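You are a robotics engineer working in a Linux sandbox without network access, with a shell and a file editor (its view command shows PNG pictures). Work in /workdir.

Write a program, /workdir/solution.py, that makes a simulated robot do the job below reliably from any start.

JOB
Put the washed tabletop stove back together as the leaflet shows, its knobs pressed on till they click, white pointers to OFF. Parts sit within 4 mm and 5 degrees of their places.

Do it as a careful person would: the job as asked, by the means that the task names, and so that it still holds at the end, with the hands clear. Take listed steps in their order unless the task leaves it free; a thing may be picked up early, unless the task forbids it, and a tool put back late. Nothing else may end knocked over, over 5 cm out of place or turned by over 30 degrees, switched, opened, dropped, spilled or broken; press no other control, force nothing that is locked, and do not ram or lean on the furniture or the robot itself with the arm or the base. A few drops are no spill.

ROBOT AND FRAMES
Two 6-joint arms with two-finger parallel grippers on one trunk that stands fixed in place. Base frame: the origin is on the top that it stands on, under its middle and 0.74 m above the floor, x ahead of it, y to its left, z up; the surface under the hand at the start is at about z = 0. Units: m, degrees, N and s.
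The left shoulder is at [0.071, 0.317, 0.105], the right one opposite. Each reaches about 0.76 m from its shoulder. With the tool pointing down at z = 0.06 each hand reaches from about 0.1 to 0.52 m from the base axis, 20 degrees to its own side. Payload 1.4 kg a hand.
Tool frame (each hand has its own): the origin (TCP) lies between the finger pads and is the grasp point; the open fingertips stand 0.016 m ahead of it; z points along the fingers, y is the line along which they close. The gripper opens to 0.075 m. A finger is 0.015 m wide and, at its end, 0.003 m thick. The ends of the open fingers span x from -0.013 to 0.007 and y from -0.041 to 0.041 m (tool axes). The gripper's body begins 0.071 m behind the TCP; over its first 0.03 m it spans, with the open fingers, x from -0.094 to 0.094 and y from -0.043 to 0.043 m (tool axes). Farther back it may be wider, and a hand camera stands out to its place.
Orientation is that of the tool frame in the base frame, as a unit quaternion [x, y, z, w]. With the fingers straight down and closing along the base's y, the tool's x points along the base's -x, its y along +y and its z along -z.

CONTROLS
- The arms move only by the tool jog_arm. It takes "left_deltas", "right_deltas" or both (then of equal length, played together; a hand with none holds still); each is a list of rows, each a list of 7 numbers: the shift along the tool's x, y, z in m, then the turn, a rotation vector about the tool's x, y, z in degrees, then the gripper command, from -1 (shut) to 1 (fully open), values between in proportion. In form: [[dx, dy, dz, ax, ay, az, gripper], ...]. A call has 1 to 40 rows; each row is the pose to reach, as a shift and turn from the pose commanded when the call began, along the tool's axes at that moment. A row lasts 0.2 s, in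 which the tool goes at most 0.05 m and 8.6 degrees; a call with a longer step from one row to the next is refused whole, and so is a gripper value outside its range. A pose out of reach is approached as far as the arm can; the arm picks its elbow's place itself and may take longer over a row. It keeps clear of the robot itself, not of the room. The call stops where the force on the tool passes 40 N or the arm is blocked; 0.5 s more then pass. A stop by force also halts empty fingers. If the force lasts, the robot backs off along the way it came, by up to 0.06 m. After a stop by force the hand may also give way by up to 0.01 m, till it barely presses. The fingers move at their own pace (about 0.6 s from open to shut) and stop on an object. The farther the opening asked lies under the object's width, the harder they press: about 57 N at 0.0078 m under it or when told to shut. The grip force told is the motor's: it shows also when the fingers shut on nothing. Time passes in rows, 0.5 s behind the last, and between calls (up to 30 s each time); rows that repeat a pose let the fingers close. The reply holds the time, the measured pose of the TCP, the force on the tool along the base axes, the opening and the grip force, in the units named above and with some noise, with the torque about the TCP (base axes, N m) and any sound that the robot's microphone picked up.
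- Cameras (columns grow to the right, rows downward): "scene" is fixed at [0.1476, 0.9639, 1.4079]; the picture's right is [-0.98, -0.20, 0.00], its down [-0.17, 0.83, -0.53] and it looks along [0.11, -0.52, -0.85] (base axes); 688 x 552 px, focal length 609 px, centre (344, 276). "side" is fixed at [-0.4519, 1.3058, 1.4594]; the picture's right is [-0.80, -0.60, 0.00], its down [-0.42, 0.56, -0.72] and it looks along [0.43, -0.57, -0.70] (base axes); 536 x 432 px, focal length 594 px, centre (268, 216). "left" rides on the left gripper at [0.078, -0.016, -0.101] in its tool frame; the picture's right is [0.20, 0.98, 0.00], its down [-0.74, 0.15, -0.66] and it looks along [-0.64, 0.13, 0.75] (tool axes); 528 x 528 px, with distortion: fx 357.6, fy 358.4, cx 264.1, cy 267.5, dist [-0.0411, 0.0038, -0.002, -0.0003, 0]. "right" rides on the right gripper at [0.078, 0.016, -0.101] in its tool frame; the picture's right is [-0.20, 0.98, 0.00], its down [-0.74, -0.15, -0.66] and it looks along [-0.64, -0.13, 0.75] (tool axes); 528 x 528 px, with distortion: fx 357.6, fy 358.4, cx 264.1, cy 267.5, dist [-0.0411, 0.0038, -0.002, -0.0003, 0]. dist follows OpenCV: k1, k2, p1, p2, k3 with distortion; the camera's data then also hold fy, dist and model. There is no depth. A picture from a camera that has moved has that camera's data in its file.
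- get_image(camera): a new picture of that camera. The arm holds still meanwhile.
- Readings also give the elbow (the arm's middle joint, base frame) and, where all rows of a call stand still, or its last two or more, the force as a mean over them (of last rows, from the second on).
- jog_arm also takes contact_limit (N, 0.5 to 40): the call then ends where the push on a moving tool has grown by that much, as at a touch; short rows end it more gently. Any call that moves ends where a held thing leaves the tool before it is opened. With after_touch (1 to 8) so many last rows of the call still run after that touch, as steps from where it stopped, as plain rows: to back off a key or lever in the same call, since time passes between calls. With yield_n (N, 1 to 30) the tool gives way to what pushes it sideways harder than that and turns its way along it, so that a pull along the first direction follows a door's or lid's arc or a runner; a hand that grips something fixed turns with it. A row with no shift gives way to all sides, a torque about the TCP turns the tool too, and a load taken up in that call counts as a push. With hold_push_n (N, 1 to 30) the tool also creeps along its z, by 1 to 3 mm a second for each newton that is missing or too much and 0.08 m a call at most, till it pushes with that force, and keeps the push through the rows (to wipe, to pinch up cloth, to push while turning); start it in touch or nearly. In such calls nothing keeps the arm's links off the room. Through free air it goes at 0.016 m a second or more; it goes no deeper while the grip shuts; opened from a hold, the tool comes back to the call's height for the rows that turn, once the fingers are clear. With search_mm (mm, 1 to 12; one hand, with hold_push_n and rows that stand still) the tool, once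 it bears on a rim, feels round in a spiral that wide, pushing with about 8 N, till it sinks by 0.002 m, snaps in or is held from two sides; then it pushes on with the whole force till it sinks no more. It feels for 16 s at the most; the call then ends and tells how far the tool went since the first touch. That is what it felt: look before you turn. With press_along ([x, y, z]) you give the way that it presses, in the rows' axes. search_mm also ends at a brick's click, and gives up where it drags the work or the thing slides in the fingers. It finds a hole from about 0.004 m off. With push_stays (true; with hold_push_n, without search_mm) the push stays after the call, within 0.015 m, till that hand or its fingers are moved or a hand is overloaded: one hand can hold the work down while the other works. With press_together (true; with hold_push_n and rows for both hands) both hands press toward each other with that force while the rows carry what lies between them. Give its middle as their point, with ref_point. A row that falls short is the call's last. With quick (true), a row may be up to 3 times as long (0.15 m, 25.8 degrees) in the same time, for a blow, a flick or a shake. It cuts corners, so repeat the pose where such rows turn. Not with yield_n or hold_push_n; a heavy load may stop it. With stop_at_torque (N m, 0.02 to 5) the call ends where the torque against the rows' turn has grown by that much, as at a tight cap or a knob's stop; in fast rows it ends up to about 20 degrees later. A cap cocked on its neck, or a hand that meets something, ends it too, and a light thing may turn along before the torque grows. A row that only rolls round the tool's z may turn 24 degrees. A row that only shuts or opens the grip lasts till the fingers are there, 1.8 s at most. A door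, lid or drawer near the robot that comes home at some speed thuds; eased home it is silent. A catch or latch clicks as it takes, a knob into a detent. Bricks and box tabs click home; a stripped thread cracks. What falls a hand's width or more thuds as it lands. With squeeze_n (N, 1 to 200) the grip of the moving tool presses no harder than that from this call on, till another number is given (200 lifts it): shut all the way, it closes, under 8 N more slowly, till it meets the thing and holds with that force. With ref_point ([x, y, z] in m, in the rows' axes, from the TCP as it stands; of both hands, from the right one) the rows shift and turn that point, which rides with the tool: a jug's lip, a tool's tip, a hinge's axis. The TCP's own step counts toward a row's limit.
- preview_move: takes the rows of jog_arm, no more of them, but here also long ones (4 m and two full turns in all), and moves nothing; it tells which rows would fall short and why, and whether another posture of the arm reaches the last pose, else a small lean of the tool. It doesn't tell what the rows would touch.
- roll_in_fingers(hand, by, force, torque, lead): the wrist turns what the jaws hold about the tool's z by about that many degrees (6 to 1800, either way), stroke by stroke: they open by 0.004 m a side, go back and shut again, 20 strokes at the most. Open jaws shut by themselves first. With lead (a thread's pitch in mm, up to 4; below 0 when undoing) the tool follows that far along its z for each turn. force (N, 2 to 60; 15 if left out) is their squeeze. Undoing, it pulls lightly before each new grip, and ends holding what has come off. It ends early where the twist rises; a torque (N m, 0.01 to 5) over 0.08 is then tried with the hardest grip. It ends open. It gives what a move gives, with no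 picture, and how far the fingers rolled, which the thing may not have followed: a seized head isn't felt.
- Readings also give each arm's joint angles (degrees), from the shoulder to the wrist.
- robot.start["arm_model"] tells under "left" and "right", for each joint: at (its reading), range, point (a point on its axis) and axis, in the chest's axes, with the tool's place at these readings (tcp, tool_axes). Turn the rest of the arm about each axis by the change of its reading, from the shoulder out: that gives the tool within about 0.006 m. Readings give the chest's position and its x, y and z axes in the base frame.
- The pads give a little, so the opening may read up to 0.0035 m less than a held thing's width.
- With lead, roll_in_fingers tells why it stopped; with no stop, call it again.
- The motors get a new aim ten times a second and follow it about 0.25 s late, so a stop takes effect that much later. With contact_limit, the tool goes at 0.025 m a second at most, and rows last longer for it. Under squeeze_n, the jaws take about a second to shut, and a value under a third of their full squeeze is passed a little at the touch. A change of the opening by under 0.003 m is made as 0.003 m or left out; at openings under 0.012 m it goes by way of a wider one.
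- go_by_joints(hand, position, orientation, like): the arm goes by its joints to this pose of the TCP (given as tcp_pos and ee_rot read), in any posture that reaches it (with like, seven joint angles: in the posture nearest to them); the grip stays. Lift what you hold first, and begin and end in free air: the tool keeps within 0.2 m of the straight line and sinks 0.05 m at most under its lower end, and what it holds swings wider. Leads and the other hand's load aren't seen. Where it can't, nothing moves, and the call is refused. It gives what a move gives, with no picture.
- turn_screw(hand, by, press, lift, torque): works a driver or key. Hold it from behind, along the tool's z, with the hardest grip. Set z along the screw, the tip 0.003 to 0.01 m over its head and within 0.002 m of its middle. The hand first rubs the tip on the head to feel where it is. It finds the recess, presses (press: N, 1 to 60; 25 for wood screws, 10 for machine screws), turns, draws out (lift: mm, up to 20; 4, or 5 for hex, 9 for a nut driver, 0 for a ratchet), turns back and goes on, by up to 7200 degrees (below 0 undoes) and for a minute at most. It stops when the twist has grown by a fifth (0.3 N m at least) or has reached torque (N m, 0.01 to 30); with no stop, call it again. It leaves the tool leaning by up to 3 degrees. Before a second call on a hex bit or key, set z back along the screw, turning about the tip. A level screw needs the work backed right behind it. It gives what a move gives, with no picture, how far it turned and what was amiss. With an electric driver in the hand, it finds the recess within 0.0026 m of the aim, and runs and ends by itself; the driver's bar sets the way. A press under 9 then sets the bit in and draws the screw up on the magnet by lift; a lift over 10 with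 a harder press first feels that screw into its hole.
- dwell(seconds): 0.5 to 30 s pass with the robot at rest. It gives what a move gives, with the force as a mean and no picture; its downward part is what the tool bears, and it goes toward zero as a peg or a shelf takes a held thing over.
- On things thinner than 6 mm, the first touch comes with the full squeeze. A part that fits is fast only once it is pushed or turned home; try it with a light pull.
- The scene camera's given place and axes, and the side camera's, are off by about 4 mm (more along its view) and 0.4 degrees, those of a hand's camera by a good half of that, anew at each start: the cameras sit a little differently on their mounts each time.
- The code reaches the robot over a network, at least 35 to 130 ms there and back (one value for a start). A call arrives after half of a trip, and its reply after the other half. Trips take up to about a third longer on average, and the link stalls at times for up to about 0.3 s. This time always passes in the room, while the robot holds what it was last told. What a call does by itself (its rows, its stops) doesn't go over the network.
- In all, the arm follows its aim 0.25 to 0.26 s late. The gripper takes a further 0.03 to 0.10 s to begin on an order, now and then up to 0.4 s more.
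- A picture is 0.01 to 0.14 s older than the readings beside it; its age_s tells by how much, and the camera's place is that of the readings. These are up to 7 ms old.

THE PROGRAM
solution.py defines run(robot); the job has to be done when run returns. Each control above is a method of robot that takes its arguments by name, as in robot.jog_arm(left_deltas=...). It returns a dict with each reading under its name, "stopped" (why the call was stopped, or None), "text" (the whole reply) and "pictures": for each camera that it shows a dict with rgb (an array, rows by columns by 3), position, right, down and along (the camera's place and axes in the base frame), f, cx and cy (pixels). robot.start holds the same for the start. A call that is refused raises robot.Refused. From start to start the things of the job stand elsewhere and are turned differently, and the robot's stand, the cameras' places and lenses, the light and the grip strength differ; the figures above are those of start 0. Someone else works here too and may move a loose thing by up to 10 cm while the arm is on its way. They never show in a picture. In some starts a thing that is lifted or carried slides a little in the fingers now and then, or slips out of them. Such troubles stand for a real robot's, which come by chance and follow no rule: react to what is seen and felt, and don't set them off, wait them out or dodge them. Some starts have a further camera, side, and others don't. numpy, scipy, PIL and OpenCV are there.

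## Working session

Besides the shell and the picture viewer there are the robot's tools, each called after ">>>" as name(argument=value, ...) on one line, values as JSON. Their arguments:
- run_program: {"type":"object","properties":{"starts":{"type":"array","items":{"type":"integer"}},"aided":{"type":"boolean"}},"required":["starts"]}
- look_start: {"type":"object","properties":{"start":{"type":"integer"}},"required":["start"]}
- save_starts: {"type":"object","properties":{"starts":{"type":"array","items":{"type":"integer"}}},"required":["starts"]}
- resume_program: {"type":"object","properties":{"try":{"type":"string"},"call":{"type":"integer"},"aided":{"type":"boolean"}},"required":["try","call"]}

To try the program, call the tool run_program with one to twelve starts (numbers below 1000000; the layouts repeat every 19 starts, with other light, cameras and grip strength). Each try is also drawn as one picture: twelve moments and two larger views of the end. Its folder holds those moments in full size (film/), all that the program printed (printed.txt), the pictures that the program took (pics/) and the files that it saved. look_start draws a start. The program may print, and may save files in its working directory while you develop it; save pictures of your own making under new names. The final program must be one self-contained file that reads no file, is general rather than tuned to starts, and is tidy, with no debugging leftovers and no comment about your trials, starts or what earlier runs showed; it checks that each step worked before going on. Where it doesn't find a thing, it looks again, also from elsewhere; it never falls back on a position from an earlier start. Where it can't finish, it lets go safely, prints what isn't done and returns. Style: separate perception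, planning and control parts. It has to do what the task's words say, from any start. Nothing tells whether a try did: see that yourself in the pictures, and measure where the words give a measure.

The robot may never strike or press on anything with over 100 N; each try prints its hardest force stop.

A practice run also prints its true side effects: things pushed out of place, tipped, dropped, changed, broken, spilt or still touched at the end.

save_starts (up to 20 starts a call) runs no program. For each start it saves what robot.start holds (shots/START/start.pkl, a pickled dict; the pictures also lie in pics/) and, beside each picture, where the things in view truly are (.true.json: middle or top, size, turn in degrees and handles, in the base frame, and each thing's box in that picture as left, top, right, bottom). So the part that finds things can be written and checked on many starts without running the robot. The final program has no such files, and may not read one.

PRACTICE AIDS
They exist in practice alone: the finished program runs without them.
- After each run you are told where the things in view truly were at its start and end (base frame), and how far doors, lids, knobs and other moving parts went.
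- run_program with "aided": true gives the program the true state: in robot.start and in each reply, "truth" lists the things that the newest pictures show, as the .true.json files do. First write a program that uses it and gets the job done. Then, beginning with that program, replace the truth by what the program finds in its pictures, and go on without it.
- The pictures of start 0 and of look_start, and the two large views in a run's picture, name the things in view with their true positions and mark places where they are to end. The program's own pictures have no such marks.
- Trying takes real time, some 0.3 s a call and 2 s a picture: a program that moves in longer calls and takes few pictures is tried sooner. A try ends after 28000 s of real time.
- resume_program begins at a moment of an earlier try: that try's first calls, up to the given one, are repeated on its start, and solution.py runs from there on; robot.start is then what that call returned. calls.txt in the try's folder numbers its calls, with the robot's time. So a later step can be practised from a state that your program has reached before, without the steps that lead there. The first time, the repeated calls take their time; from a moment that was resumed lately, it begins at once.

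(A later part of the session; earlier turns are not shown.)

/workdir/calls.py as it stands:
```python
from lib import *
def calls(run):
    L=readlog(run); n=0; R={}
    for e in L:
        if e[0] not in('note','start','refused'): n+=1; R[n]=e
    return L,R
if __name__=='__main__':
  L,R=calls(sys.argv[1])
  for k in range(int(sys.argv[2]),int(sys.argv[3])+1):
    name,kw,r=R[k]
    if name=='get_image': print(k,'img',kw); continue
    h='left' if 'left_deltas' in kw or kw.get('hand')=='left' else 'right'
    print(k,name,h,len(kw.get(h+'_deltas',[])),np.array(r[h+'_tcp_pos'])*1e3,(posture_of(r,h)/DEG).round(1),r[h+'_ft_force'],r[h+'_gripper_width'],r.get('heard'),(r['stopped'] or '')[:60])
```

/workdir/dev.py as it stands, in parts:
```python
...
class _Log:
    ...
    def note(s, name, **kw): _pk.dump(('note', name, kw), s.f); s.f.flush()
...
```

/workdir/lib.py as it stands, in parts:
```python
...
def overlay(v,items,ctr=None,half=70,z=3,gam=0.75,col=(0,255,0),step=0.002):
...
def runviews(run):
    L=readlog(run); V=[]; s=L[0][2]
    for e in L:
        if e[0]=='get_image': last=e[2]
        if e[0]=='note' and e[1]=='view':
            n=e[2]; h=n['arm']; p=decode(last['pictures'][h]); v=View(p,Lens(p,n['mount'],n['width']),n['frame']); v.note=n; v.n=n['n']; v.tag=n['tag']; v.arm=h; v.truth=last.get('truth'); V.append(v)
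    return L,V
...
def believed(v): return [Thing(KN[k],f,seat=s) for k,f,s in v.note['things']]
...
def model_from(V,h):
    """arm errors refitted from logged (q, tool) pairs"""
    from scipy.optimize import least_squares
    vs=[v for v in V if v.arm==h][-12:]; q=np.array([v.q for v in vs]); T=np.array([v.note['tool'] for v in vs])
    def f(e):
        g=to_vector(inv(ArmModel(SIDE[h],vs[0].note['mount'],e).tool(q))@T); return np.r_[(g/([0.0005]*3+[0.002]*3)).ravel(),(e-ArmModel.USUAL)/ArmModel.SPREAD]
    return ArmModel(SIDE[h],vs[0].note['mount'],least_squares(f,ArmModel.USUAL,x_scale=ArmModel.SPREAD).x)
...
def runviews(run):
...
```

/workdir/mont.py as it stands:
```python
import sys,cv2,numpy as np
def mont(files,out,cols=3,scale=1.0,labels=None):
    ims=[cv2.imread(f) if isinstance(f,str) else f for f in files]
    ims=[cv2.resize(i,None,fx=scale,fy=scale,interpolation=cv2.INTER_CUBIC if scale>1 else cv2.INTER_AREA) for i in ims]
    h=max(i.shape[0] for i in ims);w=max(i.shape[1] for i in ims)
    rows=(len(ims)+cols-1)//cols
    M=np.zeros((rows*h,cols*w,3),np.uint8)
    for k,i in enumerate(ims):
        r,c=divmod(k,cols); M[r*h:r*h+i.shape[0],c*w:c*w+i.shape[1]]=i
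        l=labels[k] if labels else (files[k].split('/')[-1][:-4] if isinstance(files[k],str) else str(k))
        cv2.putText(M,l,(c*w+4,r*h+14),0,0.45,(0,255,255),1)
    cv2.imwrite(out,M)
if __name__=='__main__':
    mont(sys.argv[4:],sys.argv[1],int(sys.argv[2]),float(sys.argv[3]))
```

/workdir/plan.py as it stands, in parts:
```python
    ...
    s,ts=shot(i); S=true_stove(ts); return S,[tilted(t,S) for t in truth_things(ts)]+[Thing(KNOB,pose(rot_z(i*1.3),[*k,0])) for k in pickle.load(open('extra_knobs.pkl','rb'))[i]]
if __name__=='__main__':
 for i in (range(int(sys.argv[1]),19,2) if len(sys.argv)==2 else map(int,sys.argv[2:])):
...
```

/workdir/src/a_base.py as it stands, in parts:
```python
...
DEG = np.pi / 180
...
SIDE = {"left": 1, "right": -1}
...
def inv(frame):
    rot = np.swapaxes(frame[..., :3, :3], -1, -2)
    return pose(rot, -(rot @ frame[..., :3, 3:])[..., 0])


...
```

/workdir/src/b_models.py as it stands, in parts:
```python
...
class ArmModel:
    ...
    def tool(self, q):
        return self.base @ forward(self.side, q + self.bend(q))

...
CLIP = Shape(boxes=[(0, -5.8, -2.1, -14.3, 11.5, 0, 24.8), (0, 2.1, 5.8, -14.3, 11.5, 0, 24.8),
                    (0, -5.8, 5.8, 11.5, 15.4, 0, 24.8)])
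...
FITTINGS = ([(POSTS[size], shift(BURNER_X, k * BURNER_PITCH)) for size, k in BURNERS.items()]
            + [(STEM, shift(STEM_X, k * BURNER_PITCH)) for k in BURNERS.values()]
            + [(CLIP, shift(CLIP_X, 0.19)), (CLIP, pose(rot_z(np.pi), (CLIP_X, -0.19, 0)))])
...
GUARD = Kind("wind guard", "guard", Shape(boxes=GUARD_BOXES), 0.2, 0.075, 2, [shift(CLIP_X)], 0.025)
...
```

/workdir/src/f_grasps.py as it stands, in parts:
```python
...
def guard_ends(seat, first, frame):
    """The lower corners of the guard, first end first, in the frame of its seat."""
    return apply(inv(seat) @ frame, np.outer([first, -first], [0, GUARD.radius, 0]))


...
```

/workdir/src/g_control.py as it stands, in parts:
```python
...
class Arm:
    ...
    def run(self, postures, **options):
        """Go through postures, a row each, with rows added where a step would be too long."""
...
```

```bash
cd /workdir; for s in 317 314 319 304; do echo == $s; sed -n '/> wind guard/,$p' runs/026_start$s/dev.txt | grep -E 'both|Setback|> wind|guard' | head -$([ $s = 317 ] && echo 44 || echo 24) | cut -c1-130; done
```

```text
== 317
519  > wind guard 0 left final cost 12.4 lean 24 
536    both 0.7 [ 1.1 -2.4 -0.5 -0.2 -0.7 -0.5] [  -5.4 -202.5   47.5   -0.   197.5   46.5]
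562    both 0.75 [ 0.1  0.8 -0.1 -0.   0.3 -0. ] [   0.5 -197.2    9.8    0.3  202.1   33.4]
585    both 0.72 [-1.   5.1 -2.1  4.8  0.4 -0. ] [   1.1 -199.5   -1.2    0.4  199.6   24.8]
585 Setback: the guard's second end missed its clip
593    both 0.72 [-0.1  0.1 -0.9  0.4 -0.2  0.1] [  -2.5 -200.5   44.7   -2.8  199.4   51.3]
619    both 0.74 [ 0.5  1.9 -0.1  0.2 -0.   0.4] [   1.6 -193.5    8.3    3.5  205.6   35.1]
642    both 0.74 [-0.2  3.  -1.2  4.3 -0.  -0.1] [   1.6 -199.5   -1.9    3.1  199.5   26. ]
642 Setback: the guard's second end missed its clip
650    both 0.69 [-0.6 -0.3 -0.9 -0.4  0.  -0.2] [  -1.4 -200.3   48.5   -0.6  199.7   48.9]
676    both 0.73 [ 0.9  2.3 -0.   0.2 -0.   0.1] [   1.2 -193.5    9.6    1.6  205.7   35.1]
699    both 0.72 [-0.5 -1.3  1.6  0.2  0.1  0.1] [   1.9 -199.9   16.4    2.7  200.    25.1]
699 Setback: the guard's second end missed its clip
707    both 0.73 [ 0.  -0.3 -1.3 -0.4 -0.1 -0.3] [  -3.4 -200.3   49.1    0.3  199.7   49.2]
733    both 0.75 [ 0.5  1.3  0.2  0.1 -0.1  0.2] [   1.1 -193.1    8.     2.6  206.    34.5]
756    both 0.79 [-9.9 -1.8 -1.4  0.1  7.8  0.1] [  -8.5 -201.5   -3.    -8.5  198.5   -0.8]
756 Setback: the guard's second end missed its clip
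764    both 0.73 [ 8.7  0.2  1.7 -0.2 -7.8 -0.3] [   7.7 -200.5   45.3   11.   199.5   43.6]
790    both 0.74 [0.7 1.5 0.7 0.3 0.  0.3] [   1.7 -191.9    6.2    0.9  207.    35.8]
813    both 0.73 [-0.3 -2.   1.5 -0.1  0.  -0.2] [   1.5 -200.8   16.6    6.2  199.1   24.7]
813 Setback: the guard's second end missed its clip
821    both 0.69 [-0.5  0.3 -2.  -0.3  0.1 -0.2] [  -3.  -199.4   47.7    0.7  200.6   48.3]
847    both 0.73 [ 1.   1.1 -0.1 -0.3 -0.1 -0.1] [   0.4 -194.9   11.7    2.5  204.5   33.5]
870    both 0.67 [-3.4 -1.1  1.9  0.6  2.6  0.2] [  -1.2 -200.1   11.8   -4.2  199.7   25.2]
870 Setback: the guard's second end missed its clip
878    both 0.73 [ 2.4  0.1 -1.3 -0.3 -2.6 -0.1] [   1.4 -199.4   48.3    2.7  200.6   49.2]
904    both 0.78 [ 1.1  1.2 -1.6 -0.1  0.  -0.1] [   0.9 -192.8    5.4    2.9  206.3   32.4]
927    both 0.72 [-0.5 -1.8  2.3 -0.2 -0.1 -0. ] [   0.6 -200.8   15.4    7.2  199.1   22.4]
927 Setback: the guard's second end missed its clip
935    both 0.73 [-0.6  0.6 -0.6  0.5  0.1  0.2] [  -2.4 -200.2   45.8   -0.2  199.7   51.9]
961    both 0.75 [ 1.1  1.7  0.1 -0.1 -0.1  0.1] [   1.3 -193.8    9.9    3.5  205.5   33.8]
984    both 0.7 [-5.5 -1.9  0.4  0.3  4.2  0.1] [  -2.3 -200.7   12.3   -8.1  199.2   24.3]
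984 Setback: the guard's second end missed its clip
985 Setback: the wind guard doesn't go home
1001    guard 0.34 [ -4.1 -12.1 -24.3   0.7  -2.2   5.2]
1021    guard 0.33 [ -7.7 -30.    0.3  -0.   -0.   -0.9]
1021 Setback: the wind guard isn't where it was
1037    guard 0.28 [-17.6 115.5   0.   -0.   -0.   -0.1]
1037 Setback: the wind guard isn't where it was
1059    guard 0.38 [-13.7  19.8  -0.1   0.    0.    0.3]
1061  > wind guard 0 left final cost 7.5 lean 30 
1071 Setback: the fingers missed the wind guard
1081    guard 0.46 [ 1.2 -4.   0.1 -0.  -0.   0.8]
1090    guard 0.41 [ 0.8  3.7  0.  -0.  -0.  -0.1]
== 314
540  > wind guard 0 right final cost 7.9 lean 30 
557    both 0.44 [  0.7 -20.1 -11.5 -10.6   0.2  -1.1] [   6.4  166.3    4.1   -9.6 -226.3   78.9]
583    both 0.44 [-1.9 -0.5  1.7 -0.   0.8  0.1] [  -1.3  193.7    8.4    0.8 -205.3   36.4]
606    both 0.56 [ -2.9 -11.  -11.1  -6.1   5.2  -1.4] [   2.5  191.8   -4.    -5.6 -207.    25.2]
606 Setback: the guard's second end missed its clip
614    both 0.61 [-0.   0.3 -5.5 -3.4  0.4 -0.6] [   1.8  201.6   39.6   -2.3 -198.    58.1]
640    both 0.63 [ 3.   2.8  0.4  2.1 -2.1  1.5] [  -1.9  197.1   23.     6.8 -202.7   32.4]
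640 Setback: the guard's first end missed its clip
648    both 0.65 [-0.7  2.6 -2.8 -0.1  0.7 -0.1] [  -1.7  202.1   46.9   -1.6 -197.9   46.7]
674    both 0.62 [ 4.9 -2.1 -4.7  0.5 -4.4  0.8] [   0.5  193.9   12.     6.5 -205.6   31.2]
697    both 0.56 [-7.8  1.  -3.4 -0.5  4.9 -0.1] [  -5.4  200.7   -3.2   -7.2 -199.3    1.5]
697 Setback: the guard's second end missed its clip
705    both 0.47 [-1.  -1.4 -0.5 -0.5  2.7 -1. ] [   1.2  201.7   62.4   -3.8 -198.2   55.3]
731    both 0.62 [ 0.1 -0.3  0.5  0.1 -0.5  0.2] [   2.9  194.3   11.6    1.9 -205.    35.7]
754    both 0.78 [ 0.3  1.6 -2.   1.2 -1.2  1.3] [   3.1  202.1   -0.4    7.5 -197.8   -9.3]
754 Setback: the guard's second end missed its clip
762    both 0.53 [ 2.6 -0.3  1.   0.1 -1.  -0. ] [  -2.5  198.9   53.7    0.7 -201.    48.1]
788    both 0.75 [ 6.2 -0.   4.4 -0.1 -7.  -0.2] [   8.   195.2   12.8    6.6 -204.    38.7]
788 Setback: the guard's first end missed its clip
796    both 0.73 [-1.6  1.  -0.8 -0.4 -0.2  0.2] [  -5.2  201.5   50.5   -1.1 -198.4   50.6]
822    both 0.71 [ 0.6 -2.   2.8 -0.5 -0.2 -0.7] [  -0.1  192.5   10.8   -1.1 -206.3   40.6]
845    both 0.64 [-1.2 -2.2 -8.8 -1.9  1.1  0.4] [  -0.4  200.5   -1.7   -1.  -199.4    4.8]
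858    guard 0.72 [-0.4  1.  -0.1  0.   0.6  0.1]
930 Setback: the fingers missed the knob
== 319
532  > wind guard 0 right final cost 4.9 lean 30 
547    both 0.66 [ 1.3 -4.8 -1.7 -3.4 -0.5 -0.8] [   5.7  191.2   36.1   -4.7 -208.    58.9]
573    both 0.74 [-0.5 -0.6  1.5  0.3 -0.3  0.2] [  -1.1  193.4    9.9    1.4 -205.8   35.2]
596    both 0.78 [-1.7 -4.3 -1.9 -5.7  0.4  0.2] [   0.4  199.1   -0.3    1.5 -199.8   29.7]
596 Setback: the guard's second end missed its clip
604    both 0.73 [-0.4 -0.3  0.4 -1.  -0.7 -0.1] [  -0.2  200.    52.4   -1.  -199.9   56.5]
630    both 0.72 [ 2.  -1.5 -0.5  0.7  0.2 -0.2] [   0.3  195.    12.4    0.9 -204.5   33.4]
653    both 0.52 [-0.8 -0.4  0.  -1.   0.1  0.1] [  -1.4  201.3    1.4   -2.  -198.7    4.7]
666    guard 0.78 [-4.9  0.4 -2.1 -0.   5.8  0.1]
790    guard 0.75 [-0.3  0.6 -1.3  0.1  1.6  0.1]
== 304
520  > wind guard 0 right final cost 8.0 lean 35 
533    both 0.61 [  1.1 -14.6 -13.3  -8.1  -0.3  -0.2] [   4.3  174.1   13.    -4.6 -221.6   70.4]
559    both 0.61 [-1.7 -1.  11.4  3.2 -0.8  1. ] [   0.2  174.7   14.    -3.6 -224.5   39.7]
582    both 0.71 [-1.4  3.5  7.3  4.3  1.  -0.5] [   2.7  175.3    3.3  -14.3 -224.3    5.4]
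582 Setback: the guard's second end missed its clip
590    both 0.72 [ 3.1  4.1 -4.6 -1.2 -0.4 -0.3] [   3.8  205.3   47.9    2.  -194.7   48.9]
616    both 0.8 [ 0.6 -0.2 -1.4  0.   0.  -0.4] [   0.1  194.3    5.1   -1.2 -204.7   33. ]
639    both 0.78 [-1.3 -1.4 -2.4 -1.7  0.1  0.2] [   0.4  201.1   -1.1   -1.  -198.8    4.3]
652    guard 0.73 [-0.4  1.2  0.7  0.1 -2.4  0.1]
757    guard 0.75 [-0.3  1.2  0.6  0.1 -2.5  0.1]
```

```bash
cd /workdir; cat lib.py | cut -c1-220 | head -90; grep -n "^def \|^class " src/c_vision.py src/d_parts.py
```

```text
import glob,sys,os,pickle,json,time
for _f in sorted(glob.glob('/workdir/src/[a-z]_*.py')): exec(compile(open(_f).read(),_f,'exec'))
from mont import mont
np.set_printoptions(precision=2,suppress=True,linewidth=180)
def bgr(a): return np.ascontiguousarray(a[...,::-1]).astype('u1')
def overlay(v,items,ctr=None,half=70,z=3,gam=0.75,col=(0,255,0),step=0.002):
    if ctr is None: x0=y0=0; size=tuple(int(k*z) for k in v.lens.size)
    else: x0,y0=(np.round(v.project(np.array(ctr)))-half).astype(int); size=(int(2*half*z),)*2
    A=np.array([[z,0,-(x0-0.5)*z-0.5],[0,z,-(y0-0.5)*z-0.5]],float)
    im=cv2.warpAffine(bgr((v.rgb/255.)**gam*255),A,size,flags=cv2.INTER_CUBIC)
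    for it in items:
        P,_=visible_edges(v,it[0],it[1],step)
        for p in v.project(P)@A[:,:2].T+A[:,2]: cv2.circle(im,tuple(np.round(p).astype(int)),1 if z>1.5 else 0,it[2] if len(it)>2 else col,-1)
    return im
def read_pose(d,h): return pose(Rotation.from_quat(d[h+'_ee_rot']).as_matrix(),d[h+'_tcp_pos'])
def oldlog(run):
    L=pickle.load(open(f'/workdir/runs/{run}/log.pkl','rb')); out=[]
    mounts={h:inv(read_pose(L[0],h))@camera_pose(L[0]['pics'][h]) for h in SIDE}
    for d in L:
        if 'left_tcp_pos' in d: last=d
        if d['kind']=='pic' and d['cam'] in SIDE:
            h=d['cam']; out.append((h,inverse(SIDE[h],read_pose(last,h)),d['pics'][h],last[h+'_gripper_width']))
    return L[0],mounts,out
def readlog(run):
    out=[]
    with open(glob.glob(f'/workdir/runs/{run}*')[0]+'/log.pk','rb') as f:
        while True:
            try: out.append(pickle.load(f))
            except Exception: return out
def decode(p): return {**p,'rgb':cv2.imdecode(p['rgb'],1)}
def truth_things(ts):
    out=[]
    for t in ts:
        for k in KINDS:
            if k.name in t['name']:
                yaw=(t['yaw']+(90 if k in(KNOB,GUARD) else 0))*DEG; th=Thing(k,pose(rot_z(yaw),np.array(t['centre'])-UP*k.height/2)); th.tilt=t['tilt']; out.append(th)
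    return out
def shot(i):
    s=pickle.load(open(f'/workdir/shots/{i}/start.pkl','rb')); ts={}
    for f in glob.glob(f'/workdir/shots/{i}/pics/*.true.json'):
        for t in json.load(open(f))['things']: ts[t['name'],tuple(t['centre'])]=t
    return s,list(ts.values())
def true_stove(ts):
    t=[t for t in ts if 'tabletop stove' in t['name']][0]; return pose(rot_z((t['yaw']+90)*DEG),[*t['centre'][:2],PLATE_HEIGHT])@shift(-0.007)
def dataset(run):
    L=readlog(run); cal=[e[2] for e in L if e[0]=='note' and e[1]=='cal'][0]; V=[]; ts={}
    for e in L:
        if e[0]=='get_image' or e[0]=='start':
            for t in e[2].get('truth',[]): ts[t['name'],tuple(t['centre'])]=t
        if e[0]=='get_image': last=e[2]
        if e[0]=='note' and e[1]=='view':
            n=e[2]; h=n['arm']; p=decode(last['pictures'][h]); m=ArmModel(SIDE[h],cal['mounts'][h],cal['errors'][h])
            v=View(p,Lens(p,m.mount,n['width']),n['frame']); v.tag=n['tag']; v.arm=h; V.append(v)
    ts=list(ts.values()); fix=cal['stove']@inv(true_stove(ts)); th=truth_things(ts)
    for t in th: t.frame=(fix if run.startswith('008') else shift(*(cal['stove']-true_stove(ts))[:3,3]))@t.frame
    return cal,V,th
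RUNS=['008_start3']+[f'009_start{i}' for i in (39,40,42,43,47,53)]
def runviews(run):
    L=readlog(run); V=[]; s=L[0][2]
    for e in L:
        if e[0]=='get_image': last=e[2]
        if e[0]=='note' and e[1]=='view':
            n=e[2]; h=n['arm']; p=decode(last['pictures'][h]); v=View(p,Lens(p,n['mount'],n['width']),n['frame']); v.note=n; v.n=n['n']; v.tag=n['tag']; v.arm=h; v.truth=last.get('truth'); V.append(v)
    return L,V
KN={k.name:k for k in KINDS}
def believed(v): return [Thing(KN[k],f,seat=s) for k,f,s in v.note['things']]
def showviews(spec,z=0.75,cols=4,out='v/a.png'):
    ims=[]
    for run,ns in spec:
        L,V=runviews(run)
        for n in ns:
            v=min(V,key=lambda v:abs(v.n-n)); im=overlay(v,[(t.kind.shape,t.frame) for t in believed(v)],z=z,step=0.004)
            cv2.putText(im,f'{run[-2:]}:{v.n} {v.tag}',(20,14),0,0.45,(0,255,255),1); ims.append(im)
    mont(ims,out,cols)
def model_from(V,h):
    """arm errors refitted from logged (q, tool) pairs"""
    from scipy.optimize import least_squares
    vs=[v for v in V if v.arm==h][-12:]; q=np.array([v.q for v in vs]); T=np.array([v.note['tool'] for v in vs])
    def f(e):
        g=to_vector(inv(ArmModel(SIDE[h],vs[0].note['mount'],e).tool(q))@T); return np.r_[(g/([0.0005]*3+[0.002]*3)).ravel(),(e-ArmModel.USUAL)/ArmModel.SPREAD]
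    return ArmModel(SIDE[h],vs[0].note['mount'],least_squares(f,ArmModel.USUAL,x_scale=ArmModel.SPREAD).x)
_rv=runviews
def runviews(run):
    L,V=_rv(run); last=L[0][2]; Q={}; n=0
    for e in L:
        if e[0] not in('note','start','refused'):
            n+=1
            if 'left_tcp_pos' in e[2]: last=e[2]
            Q[n]=last
    for v in V: v.reply=Q[v.n]; v.q=posture_of(v.reply,v.arm)
src/c_vision.py:6:def camera_pose(picture):
src/c_vision.py:11:class Lens:
src/c_vision.py:46:class View:
src/c_vision.py:95:def visible_edges(view, shape, frame, step, others=(), outline_only=False):
src/c_vision.py:117:def profiles(view, points, normals, reach, image=None):
src/c_vision.py:124:def best_peak(response, steps, width):
src/c_vision.py:134:def match_edges(view, points, normals, width):
src/c_vision.py:146:def adjust(measure, expected, pivot, spread, widths, start=None):
src/c_vision.py:173:def word_template(word, cell):
src/c_vision.py:184:def word_likeness(view, stove, word, place, cells, cell):
src/c_vision.py:197:def match_words(view, stove, width, others):
src/c_vision.py:219:def match_plate_rim(view, stove, width, others):
src/c_vision.py:241:def search_stove(view, stove, reach):
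src/c_vision.py:251:def legible_words(view, stove, others):
src/c_vision.py:258:def sight_stove(view, stove, doubt, others=()):
src/c_vision.py:293:def guess_stove(view):
src/c_vision.py:314:def fingertip(view, expected):
src/c_vision.py:330:class Calibration:
src/d_parts.py:23:def hues(view):
src/d_parts.py:38:def hue_at(view, hue, points):
src/d_parts.py:42:def plan_view(view, height, cell):
src/d_parts.py:50:def peaks_of(score, points, least):
src/d_parts.py:55:def seeds(view, family, level, covers):
src/d_parts.py:74:def rim_seeds(view, kind, level):
src/d_parts.py:87:def edge_step(view, kind, frame):
src/d_parts.py:91:def match_outline(view, kind, frame, width, covers):
src/d_parts.py:108:def match_part(view, kind, frame, width, covers):
src/d_parts.py:112:def fit(match, view, kind, frame, spread, widths, covers=(), start=None):
src/d_parts.py:118:def confirmed(found, slack):
src/d_parts.py:123:def agreement(match, view, kind, frame, covers=(), slack=0.9):
src/d_parts.py:127:def share_in_view(view, kind, frame, covers=()):
src/d_parts.py:132:def has_hue(view, kind, frame):
src/d_parts.py:144:def best_turn(view, kind, frame):
src/d_parts.py:157:def upright(frame, level):
src/d_parts.py:161:def slide_to(view, kind, frame, level):
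src/d_parts.py:167:def rated(view, kind, frame, covers):
src/d_parts.py:174:def fit_lying(view, kind, frame, covers):
src/d_parts.py:188:def leaning(kind, frame, heading, lean):
src/d_parts.py:194:def fit_leaning(view, kind, frame, covers):
src/d_parts.py:207:def well_seen(view, thing, covers):
src/d_parts.py:214:def identify(view, family, place, covers):
src/d_parts.py:230:def track(view, kind, frame, spread, covers, doubt):
src/d_parts.py:242:def fit_fallen(view, kind, frame, covers):
src/d_parts.py:255:def track_held(view, kind, tool, hold):
src/d_parts.py:271:def rests_at(seen, target):
src/d_parts.py:282:def sight_seat(view, kind, seat, covers):
src/d_parts.py:295:def edge_directions(view):
src/d_parts.py:305:def swings(pivot, across, up, roll=0.0):
src/d_parts.py:316:def slides(reach):
src/d_parts.py:321:def best_move(views, shape, frame, moves, covers):
src/d_parts.py:333:def sight_guard(views, shape, frame, searches, covers):
src/d_parts.py:346:def standing_guard(views, frame, covers):
src/d_parts.py:352:def guard_on_stove(views, frame, covers):
src/d_parts.py:358:def guard_in_hand(views, frame, grip, end, covers):
src/d_parts.py:369:def print_match(views, frame, blur):
src/d_parts.py:384:def find_leaflet(views):
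src/d_parts.py:395:def overlap(a, b):
src/d_parts.py:401:def merit(thing):
src/d_parts.py:406:def mistakable(view, thing, other):
src/d_parts.py:412:def find_parts(view, level, covers):
src/d_parts.py:423:def find_guard(views, level):
```

```bash
cd /workdir; export OMP_NUM_THREADS=1; sed -n 290,368p src/d_parts.py; cat > gv.py <<'E'
from lib import *
def gviews(run,ns,z=0.8,cols=3):
    L,V=runviews(run); ims=[]
    for n in ns:
        k=[i for i,v in enumerate(V) if v.n<=n][-1]
        nxt=V[k+1]; g=[t for t in believed(nxt) if t.kind is GUARD][0]
        for v in V[k-2:k+1]:
            g_=g.frame
            im=overlay(v,[(CLIP,v.note['stove']@p,(0,0,255)) for s,p in FITTINGS if s is CLIP],z=z,step=0.003)
            cv2.putText(im,f'{run[-3:]}:{v.n} {v.arm}',(20,14),0,0.45,(0,255,255),1); ims.append(im)
    mont(ims,'v/a.png',cols)
if __name__=='__main__': gviews(sys.argv[1],map(int,sys.argv[2:]))
E
python3 gv.py 026_start317 562 585 699
```

```text
    seen, _ = adjust(measure, seat, seat, [0.002, 0.002, 0.0008] + [0.002] * 3, (5, 3, 2, 1.2, 1, 1))
    return seen if confirmed(measure(seen, 1.1), 1.1) > 0.35 else None


def edge_directions(view):
    """A map of the picture's edges: twice their direction as a phase, their clearness as a size up to 1."""
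    if view.directions is None:
        down, across = np.gradient(cv2.GaussianBlur(view.rgb, (0, 0), 1), axis=(0, 1))
        slope = across + 1j * down
        field = (slope ** 2).sum(2) / ((abs(slope) ** 2).sum(2) + 15)
        view.directions = cv2.GaussianBlur(field.real, (0, 0), 1) + 1j * cv2.GaussianBlur(field.imag, (0, 0), 1)
    return view.directions


def swings(pivot, across, up, roll=0.0):
    """Turns of the guard about the point of its trim at y = pivot.

    They take its farther end up to so far across and up or down, and its lower edge up to roll aside.
    """
    lever, centre = GUARD.radius + abs(pivot), shift(0, pivot, GUARD.height)
    across, up, roll = (grid.ravel() for grid in np.meshgrid(
        *(np.linspace(-reach, reach, 2 * round(reach / 0.0015) + 1) for reach in (across, up, roll))))
    return centre @ pose(rot_z(across / lever) @ rot_x(up / lever) @ rot_y(roll / GUARD.height)) @ inv(centre)


def slides(reach):
    """Shifts of a long thing along its length."""
    return pose(pos=np.outer(np.arange(-reach, reach, 0.001), [0, 1, 0]))


def best_move(views, shape, frame, moves, covers):
    """The pose after that one of the moves which lays the most of a shape's edges on edges in the pictures."""
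    trials, scores = frame @ moves, 0
    for view in views:
        points, normals = visible_edges(view, shape, frame, 0.003, covers)
        local = view.local(apply(trials @ inv(frame), points))
        found = view.lens.lookup(edge_directions(view), view.lens.pixels(local))
        along = (found * (normals @ [1, -1j]) ** 2).real
        scores = scores + ((along - 0.35) * view.lens.shows(local)) @ np.maximum(norm(points - view.eye), 0.2) ** -2
    return trials[np.argmax(scores)]


def sight_guard(views, shape, frame, searches, covers):
    """The guard as several views show a shape of it, after trying each set of moves in turn."""
    def measure(trial, width):
        return np.vstack([match_edges(view, *visible_edges(view, shape, trial, 0.003, covers), width)
                          for view in views])

    for moves in searches:
        frame = best_move(views, shape, frame, moves, covers)
    spread = [0.002, 0.002, 0.0005, 0.002, 0.002, 0.01] if shape is TRIM else [0.002] * 3 + [0.01, 0.03, 0.01]
    seen, _ = adjust(measure, frame, frame @ shift(z=GUARD.height), spread, (2.5, 1.5, 1.2, 1))
    return Thing(GUARD, seen, confirmed(measure(seen, 1.1), 1.1))


def standing_guard(views, frame, covers):
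    """The guard in its holders, where its plate mirrors the board and only the trim can be made out."""
    line = [swings(end, 0.012, 0) for end in (GUARD.radius, -GUARD.radius)]
    return sight_guard(views, TRIM, frame, 2 * (line + [slides(0.06)]), covers)


def guard_on_stove(views, frame, covers):
    """The guard as it was let go: either end may be in its clip, on it or beside it."""
    line = [swings(end, 0.015, 0.03, 0.003) for end in (GUARD.radius, -GUARD.radius)]
    return sight_guard(views, GUARD.shape, frame, 2 * (line + [slides(0.015)]), covers)


def guard_in_hand(views, frame, grip, end, covers):
    """The guard held at y = grip, where it may have sagged or turned, as views of its end at y = end show it."""
    for reach in (0.036, 0.12):
        searches = [swings(grip, 0.009, reach, 0.003), slides(0.03), swings(end, 0.004, 0.012),
                    swings(grip, 0.004, 0.006, 0.006), slides(0.01)]
        seen = sight_guard(views, GUARD.shape, frame, searches, covers)
        if seen.score > 0.45:
            break
    return seen
```

View /workdir/v/a.png

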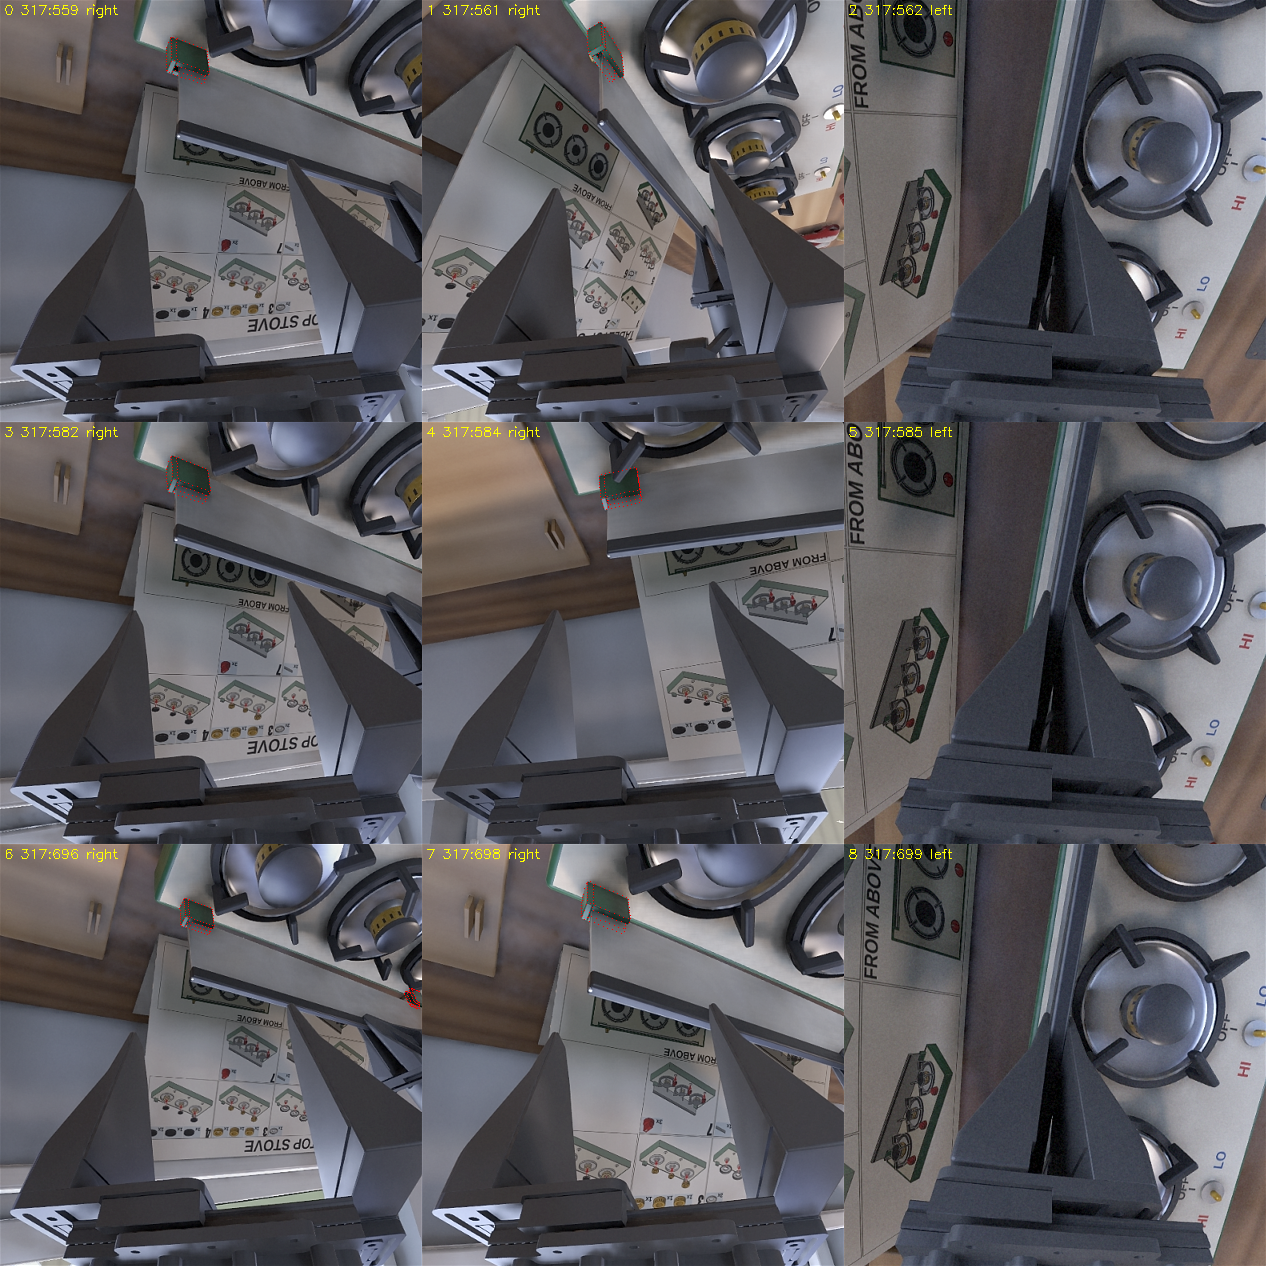

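```bash
cd /workdir; export OMP_NUM_THREADS=1; cat > g10.py <<'E'
from calls import *
np.set_printoptions(precision=1,suppress=True,linewidth=190)
run=sys.argv[1]; L,V=runviews(run); _,R=calls(run)
runs={e[2]['n']:e[2] for e in L if e[0]=='note' and e[1]=='run'}
for n0 in map(int,sys.argv[2:]):
    k=[i for i,v in enumerate(V) if v.n==n0][0]; v=V[k]; h=v.arm; M=model_from(V[:k+1],h); S=v.note['stove']; seat=S@GUARD.seats[0]
    g=[t for t in believed(V[k+1]) if t.kind is GUARD][0]; hold=inv(M.tool(v.q))@g.frame; first=-SIDE[h]
    print('grip at',inv(hold)[:3,3]*1e3,'tool z in guard',inv(hold)[:3,2]*100)
    for n in range(n0+1,V[k+1].n):
        if n in runs and runs[n]['arm']==h:
            r=R[n][2]; a=guard_ends(seat,first,M.tool(runs[n]['last'])@hold)*1e3; b=guard_ends(seat,first,M.tool(runs[n]['q'])@hold)*1e3
            print(n,'cmd',a.ravel(),'is',b.ravel(),'F',r[h+'_ft_force'],'T',r[h+'_wrist_torque'],(runs[n]['q']/DEG).round(0) if n%6==0 else '')
E
python3 g10.py 026_start317 562 676 904
```

```text
grip at [ 0.1 29.5 84.6] tool z in guard [ -2.9 -33.8 -94.1]
563 cmd [   6.2 -211.8   12.8    2.2  188.2   10.9] is [   2.6 -208.9   16.5    0.3  191.1   13.1] F [-4.2, 3.0, -4.5] T [0.01, -0.01, -0.15] 
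564 cmd [  -2.6 -209.5   20.2   -2.8  190.4   11.7] is [   1.7 -208.1   15.2   -0.3  191.9   10.7] F [8.7, 0.4, 0.8] T [0.2, -0.06, 0.07] [ -7.  17.  84.  74.  19. -97.]
565 cmd [   6.1 -212.    17.2    3.4  187.9    7.1] is [   3.  -208.1   16.8    0.6  191.8   12.2] F [-4.7, 1.5, -4.1] T [0.09, 0.0, -0.08] 
566 cmd [  -2.7 -209.6   20.    -2.8  190.2    8.8] is [   2.9 -207.    15.3    0.2  192.9    9.4] F [6.4, -0.7, -0.3] T [0.15, -0.02, 0.03] 
567 cmd [   6.1 -212.1   17.     3.3  187.7    4.2] is [   2.2 -207.8   14.3    0.3  192.1    8.4] F [-5.3, 1.4, -4.8] T [0.15, -0.02, -0.07] 
568 cmd [  -2.7 -209.8   19.8   -2.8  190.     6. ] is [   2.8 -206.4   12.7    1.1  193.5    6.2] F [7.1, -1.7, 0.1] T [0.17, 0.01, 0.09] 
569 cmd [   6.1 -212.2   16.8    3.3  187.5    1.3] is [   3.2 -207.2   12.8    1.1  192.7    5.1] F [-7.5, 1.9, -5.9] T [0.21, -0.04, 0.05] 
570 cmd [  -2.7 -209.9   19.5   -2.8  189.7    3.1] is [   2.2 -206.5   11.9    0.9  193.4    3. ] F [5.1, -0.4, -0.3] T [0.2, 0.01, 0.09] [ -7.  17.  86.  72.  20. -96.]
571 cmd [   6.1 -212.4   16.6    3.3  187.2   -1.6] is [   2.9 -207.    12.3    0.1  192.9    2.9] F [-7.1, 1.3, -5.7] T [0.25, -0.02, -0.05] 
572 cmd [  -2.7 -210.    19.3   -2.8  189.5    0.2] is [   2.  -207.6   12.7    0.9  192.3    2.1] F [-0.4, -1.3, -2.3] T [0.38, -0.06, 0.05] 
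573 cmd [   6.1 -212.5   16.4    3.3  187.    -4.5] is [   3.7 -206.6   11.8    1.1  193.2    1.7] F [1.2, -0.3, 0.1] T [0.35, 0.03, -0.06] 
574 cmd [  -2.7 -210.2   19.1   -2.8  189.2   -2.7] is [   3.  -206.6   13.9    1.9  193.2    2.1] F [4.4, -0.2, 1.1] T [0.54, 0.04, 0.04] 
575 cmd [   6.1 -212.6   16.2    3.3  186.7   -7.3] is [   4.2 -207.2   13.4    1.3  192.6    1. ] F [-5.7, 0.6, -1.8] T [0.45, -0.09, -0.03] 
576 cmd [  -2.8 -210.3   18.9   -2.8  189.    -5.6] is [   2.8 -207.1   16.6    2.   192.6    1.2] F [5.3, -2.5, 1.8] T [0.61, 0.02, 0.03] [ -6.  17.  86.  71.  21. -95.]
577 cmd [   6.1 -212.7   16.     3.2  186.5  -10.2] is [   3.3 -207.9   15.9    1.9  191.8    0. ] F [-4.7, 0.6, -1.8] T [0.51, -0.04, 0.02] 
578 cmd [  -2.8 -210.4   18.6   -2.8  188.7   -8.5] is [   3.2 -207.9   19.     2.4  191.6   -0.9] F [6.7, -0.7, 3.8] T [0.63, 0.02, 0.09] 
579 cmd [   3.6 -210.7    5.6    0.7  188.3  -23. ] is [   3.9 -209.3   19.1    2.3  189.9   -6.1] F [-4.7, 0.0, 1.0] T [0.55, -0.02, -0.01] 
580 cmd [  -0.8 -206.3   -1.1   -1.5  192.6  -31.7] is [   3.2 -211.5   25.9    2.9  186.6  -12.3] F [3.4, 0.6, 8.7] T [0.64, 0.17, 0.07] 
grip at [ 1.  30.  79.8] tool z in guard [ -3.2 -51.3 -85.8]
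677 cmd [   3.6 -210.3   16.2    6.1  189.7   20.9] is [   1.9 -206.    17.1    2.6  194.    23.5] F [-4.7, 1.8, -4.5] T [0.04, -0.04, -0.11] 
678 cmd [  -3.7 -207.3   19.5   -0.1  192.6   22.5] is [   0.8 -205.2   15.7    1.9  194.7   22.1] F [4.3, 0.9, -1.2] T [0.15, -0.05, 0.07] [ -4.  17.  88.  71.  29. -92.]
679 cmd [   4.4 -207.3   16.1    7.6  192.6   17.9] is [   3.1 -204.4   15.9    4.5  195.5   21.7] F [-4.7, 0.3, -4.8] T [0.17, -0.05, -0.03] 
680 cmd [  -3.7 -207.5   19.2   -0.1  192.5   19.6] is [   2.3 -204.2   13.9    2.7  195.7   19.6] F [7.7, 0.3, -1.0] T [0.17, 0.01, 0.0] 
681 cmd [   4.4 -207.5   15.9    7.5  192.5   15. ] is [   1.9 -204.3   13.9    5.2  195.7   19.4] F [-5.6, -0.1, -3.8] T [0.15, -0.04, -0.05] 
682 cmd [  -3.7 -207.6   19.    -0.1  192.3   16.7] is [   1.5 -204.8   12.7    3.1  195.2   16.8] F [5.8, 0.1, -0.4] T [0.21, -0.04, 0.08] 
683 cmd [   4.4 -207.6   15.6    7.5  192.3   12.1] is [   2.4 -204.7   12.7    5.   195.3   16. ] F [-4.9, 0.1, -3.0] T [0.11, 0.0, -0.06] 
684 cmd [  -3.7 -207.8   18.7   -0.1  192.2   13.8] is [   1.3 -204.6   11.1    3.7  195.4   14. ] F [6.3, 0.8, 0.0] T [0.19, -0.04, 0.11] [ -3.  17.  89.  69.  30. -92.]
685 cmd [   4.4 -207.8   15.4    7.5  192.2    9.2] is [   2.6 -204.    13.1    5.6  196.    14. ] F [-0.8, 0.1, -3.0] T [0.21, 0.03, -0.06] 
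686 cmd [  -3.7 -207.9   18.5   -0.1  192.    10.9] is [   2.9 -203.8   12.     4.5  196.2   12.8] F [5.7, -0.2, 0.2] T [0.51, 0.03, 0.09] 
687 cmd [   4.5 -207.9   15.2    7.5  192.     6.3] is [   2.6 -203.3   11.1    4.8  196.7   12.5] F [-6.0, -0.9, -3.7] T [0.34, -0.03, 0.06] 
688 cmd [  -3.8 -208.1   18.3   -0.1  191.8    8. ] is [   2.1 -203.8   13.9    5.   196.2   12.4] F [5.0, 0.4, 0.8] T [0.58, 0.01, 0.04] 
689 cmd [   4.5 -208.    15.     7.5  191.8    3.4] is [   2.7 -204.1   14.     5.   195.9   11.8] F [-5.3, -0.6, -1.2] T [0.47, 0.0, 0.03] 
690 cmd [  -3.8 -208.2   18.    -0.1  191.6    5.1] is [   2.8 -204.1   15.6    5.   195.9   12.3] F [5.2, -0.7, 2.2] T [0.67, 0.08, 0.08] [ -3.  17.  90.  68.  30. -91.]
691 cmd [   4.5 -208.1   14.7    7.5  191.6    0.5] is [   2.7 -203.8   15.3    5.1  196.2   11.4] F [-8.2, -1.0, -1.6] T [0.84, -0.03, 0.15] 
692 cmd [  -3.8 -208.3   17.8   -0.1  191.4    2.2] is [   2.5 -204.1   18.     5.2  195.8   12.2] F [6.1, 0.1, 3.8] T [0.93, 0.05, 0.05] 
693 cmd [   1.6 -206.2    4.4    4.6  193.5  -12.2] is [   3.2 -203.6   17.6    5.4  196.3   10.8] F [1.2, -0.5, 8.6] T [1.75, 0.1, 0.24] 
694 cmd [  -1.8 -204.2   -1.5    1.5  195.3  -21.1] is [   2.9 -203.4   22.5    5.4  196.4   10. ] F [1.7, -1.9, 11.8] T [2.17, 0.19, 0.22] 
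grip at [-1.2 30.9 79.9] tool z in guard [ -1.8 -51.  -86. ]
905 cmd [   4.6 -209.5   15.1   13.3  190.3   22.4] is [   0.9 -207.1   16.9   10.2  192.7   24.2] F [-5.4, 0.9, -5.2] T [0.07, -0.03, -0.13] 
906 cmd [  -3.7 -206.6   19.4    5.9  193.2   24.1] is [   1.3 -204.8   15.8    9.1  195.    23.3] F [8.4, 0.5, -0.2] T [0.15, -0.01, 0.1] [ -3.  18.  86.  71.  29. -92.]
907 cmd [   5.3 -206.5   15.    14.8  193.3   19.5] is [   1.9 -204.9   15.    11.5  194.9   22.9] F [-5.9, -0.2, -4.7] T [0.13, -0.04, -0.01] 
908 cmd [  -3.7 -206.8   19.2    5.9  193.1   21.2] is [   1.2 -205.    14.6    8.8  194.9   21.5] F [5.8, 0.7, -1.2] T [0.17, -0.04, 0.1] 
909 cmd [   5.3 -206.7   14.7   14.7  193.2   16.6] is [   1.6 -205.1   14.8   11.5  194.7   20.9] F [-1.9, -0.2, -2.6] T [0.15, -0.02, -0.06] 
910 cmd [  -3.7 -207.    18.9    5.9  192.9   18.3] is [   0.7 -205.2   15.3    9.1  194.7   18.6] F [5.0, 0.6, -1.0] T [0.19, -0.04, 0.12] 
911 cmd [   5.3 -206.8   14.5   14.7  193.1   13.7] is [   2.  -205.3   15.5   10.1  194.6   18.7] F [-4.0, 0.1, -3.7] T [0.1, 0.01, -0.02] 
912 cmd [  -3.7 -207.1   18.7    5.9  192.8   15.4] is [   0.  -206.4   14.7    8.2  193.5   15.1] F [8.2, 1.2, 0.2] T [0.13, -0.03, 0.15] [ -3.  18.  89.  69.  30. -92.]
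913 cmd [   5.3 -207.    14.2   14.7  192.9   10.8] is [   0.7 -206.5   14.5    9.9  193.4   15.2] F [-1.0, 0.2, -2.7] T [0.14, 0.01, 0.01] 
914 cmd [  -3.8 -207.2   18.4    5.8  192.6   12.6] is [   1.1 -205.3   14.8    8.4  194.6   12.8] F [4.8, -0.1, -1.3] T [0.16, 0.01, 0.1] 
915 cmd [   5.3 -207.1   14.    14.7  192.8    7.9] is [   1.9 -205.1   13.9   11.1  194.8   11.6] F [-6.0, 0.0, -3.9] T [0.13, -0.01, -0.01] 
916 cmd [  -3.8 -207.4   18.2    5.8  192.4    9.7] is [   1.1 -205.1   14.2   10.7  194.7   12.6] F [5.5, 0.9, 0.3] T [0.34, 0.02, 0.03] 
917 cmd [   5.2 -207.2   13.7   14.6  192.6    5. ] is [   1.5 -204.7   13.5   11.2  195.2   11.3] F [-4.4, -0.8, -3.3] T [0.37, -0.02, 0.05] 
918 cmd [  -3.8 -207.5   17.9    5.8  192.3    6.8] is [   1.1 -205.1   16.    11.2  194.7   12.2] F [3.9, -0.9, 1.9] T [0.61, 0.02, -0.01] [ -3.  17.  89.  68.  30. -91.]
919 cmd [   5.2 -207.3   13.5   14.6  192.4    2.1] is [   2.  -204.7   15.5   11.   195.1   11.5] F [-5.4, -1.5, -2.2] T [0.51, -0.02, 0.09] 
920 cmd [  -3.8 -207.6   17.7    5.8  192.1    3.9] is [   1.7 -204.8   17.1   10.9  195.1   12. ] F [4.3, -0.7, 2.3] T [0.72, 0.04, 0.04] 
921 cmd [   2.3 -205.4    3.    11.7  194.3  -10.7] is [   1.9 -204.6   17.    11.1  195.2   10.8] F [-2.5, -2.2, 5.9] T [1.59, 0.08, 0.25] 
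922 cmd [  -1.8 -203.5   -1.6    7.4  196.   -19.6] is [   1.7 -204.3   20.5   11.5  195.5   10.1] F [1.1, -2.2, 11.0] T [2.15, 0.16, 0.28] 
```

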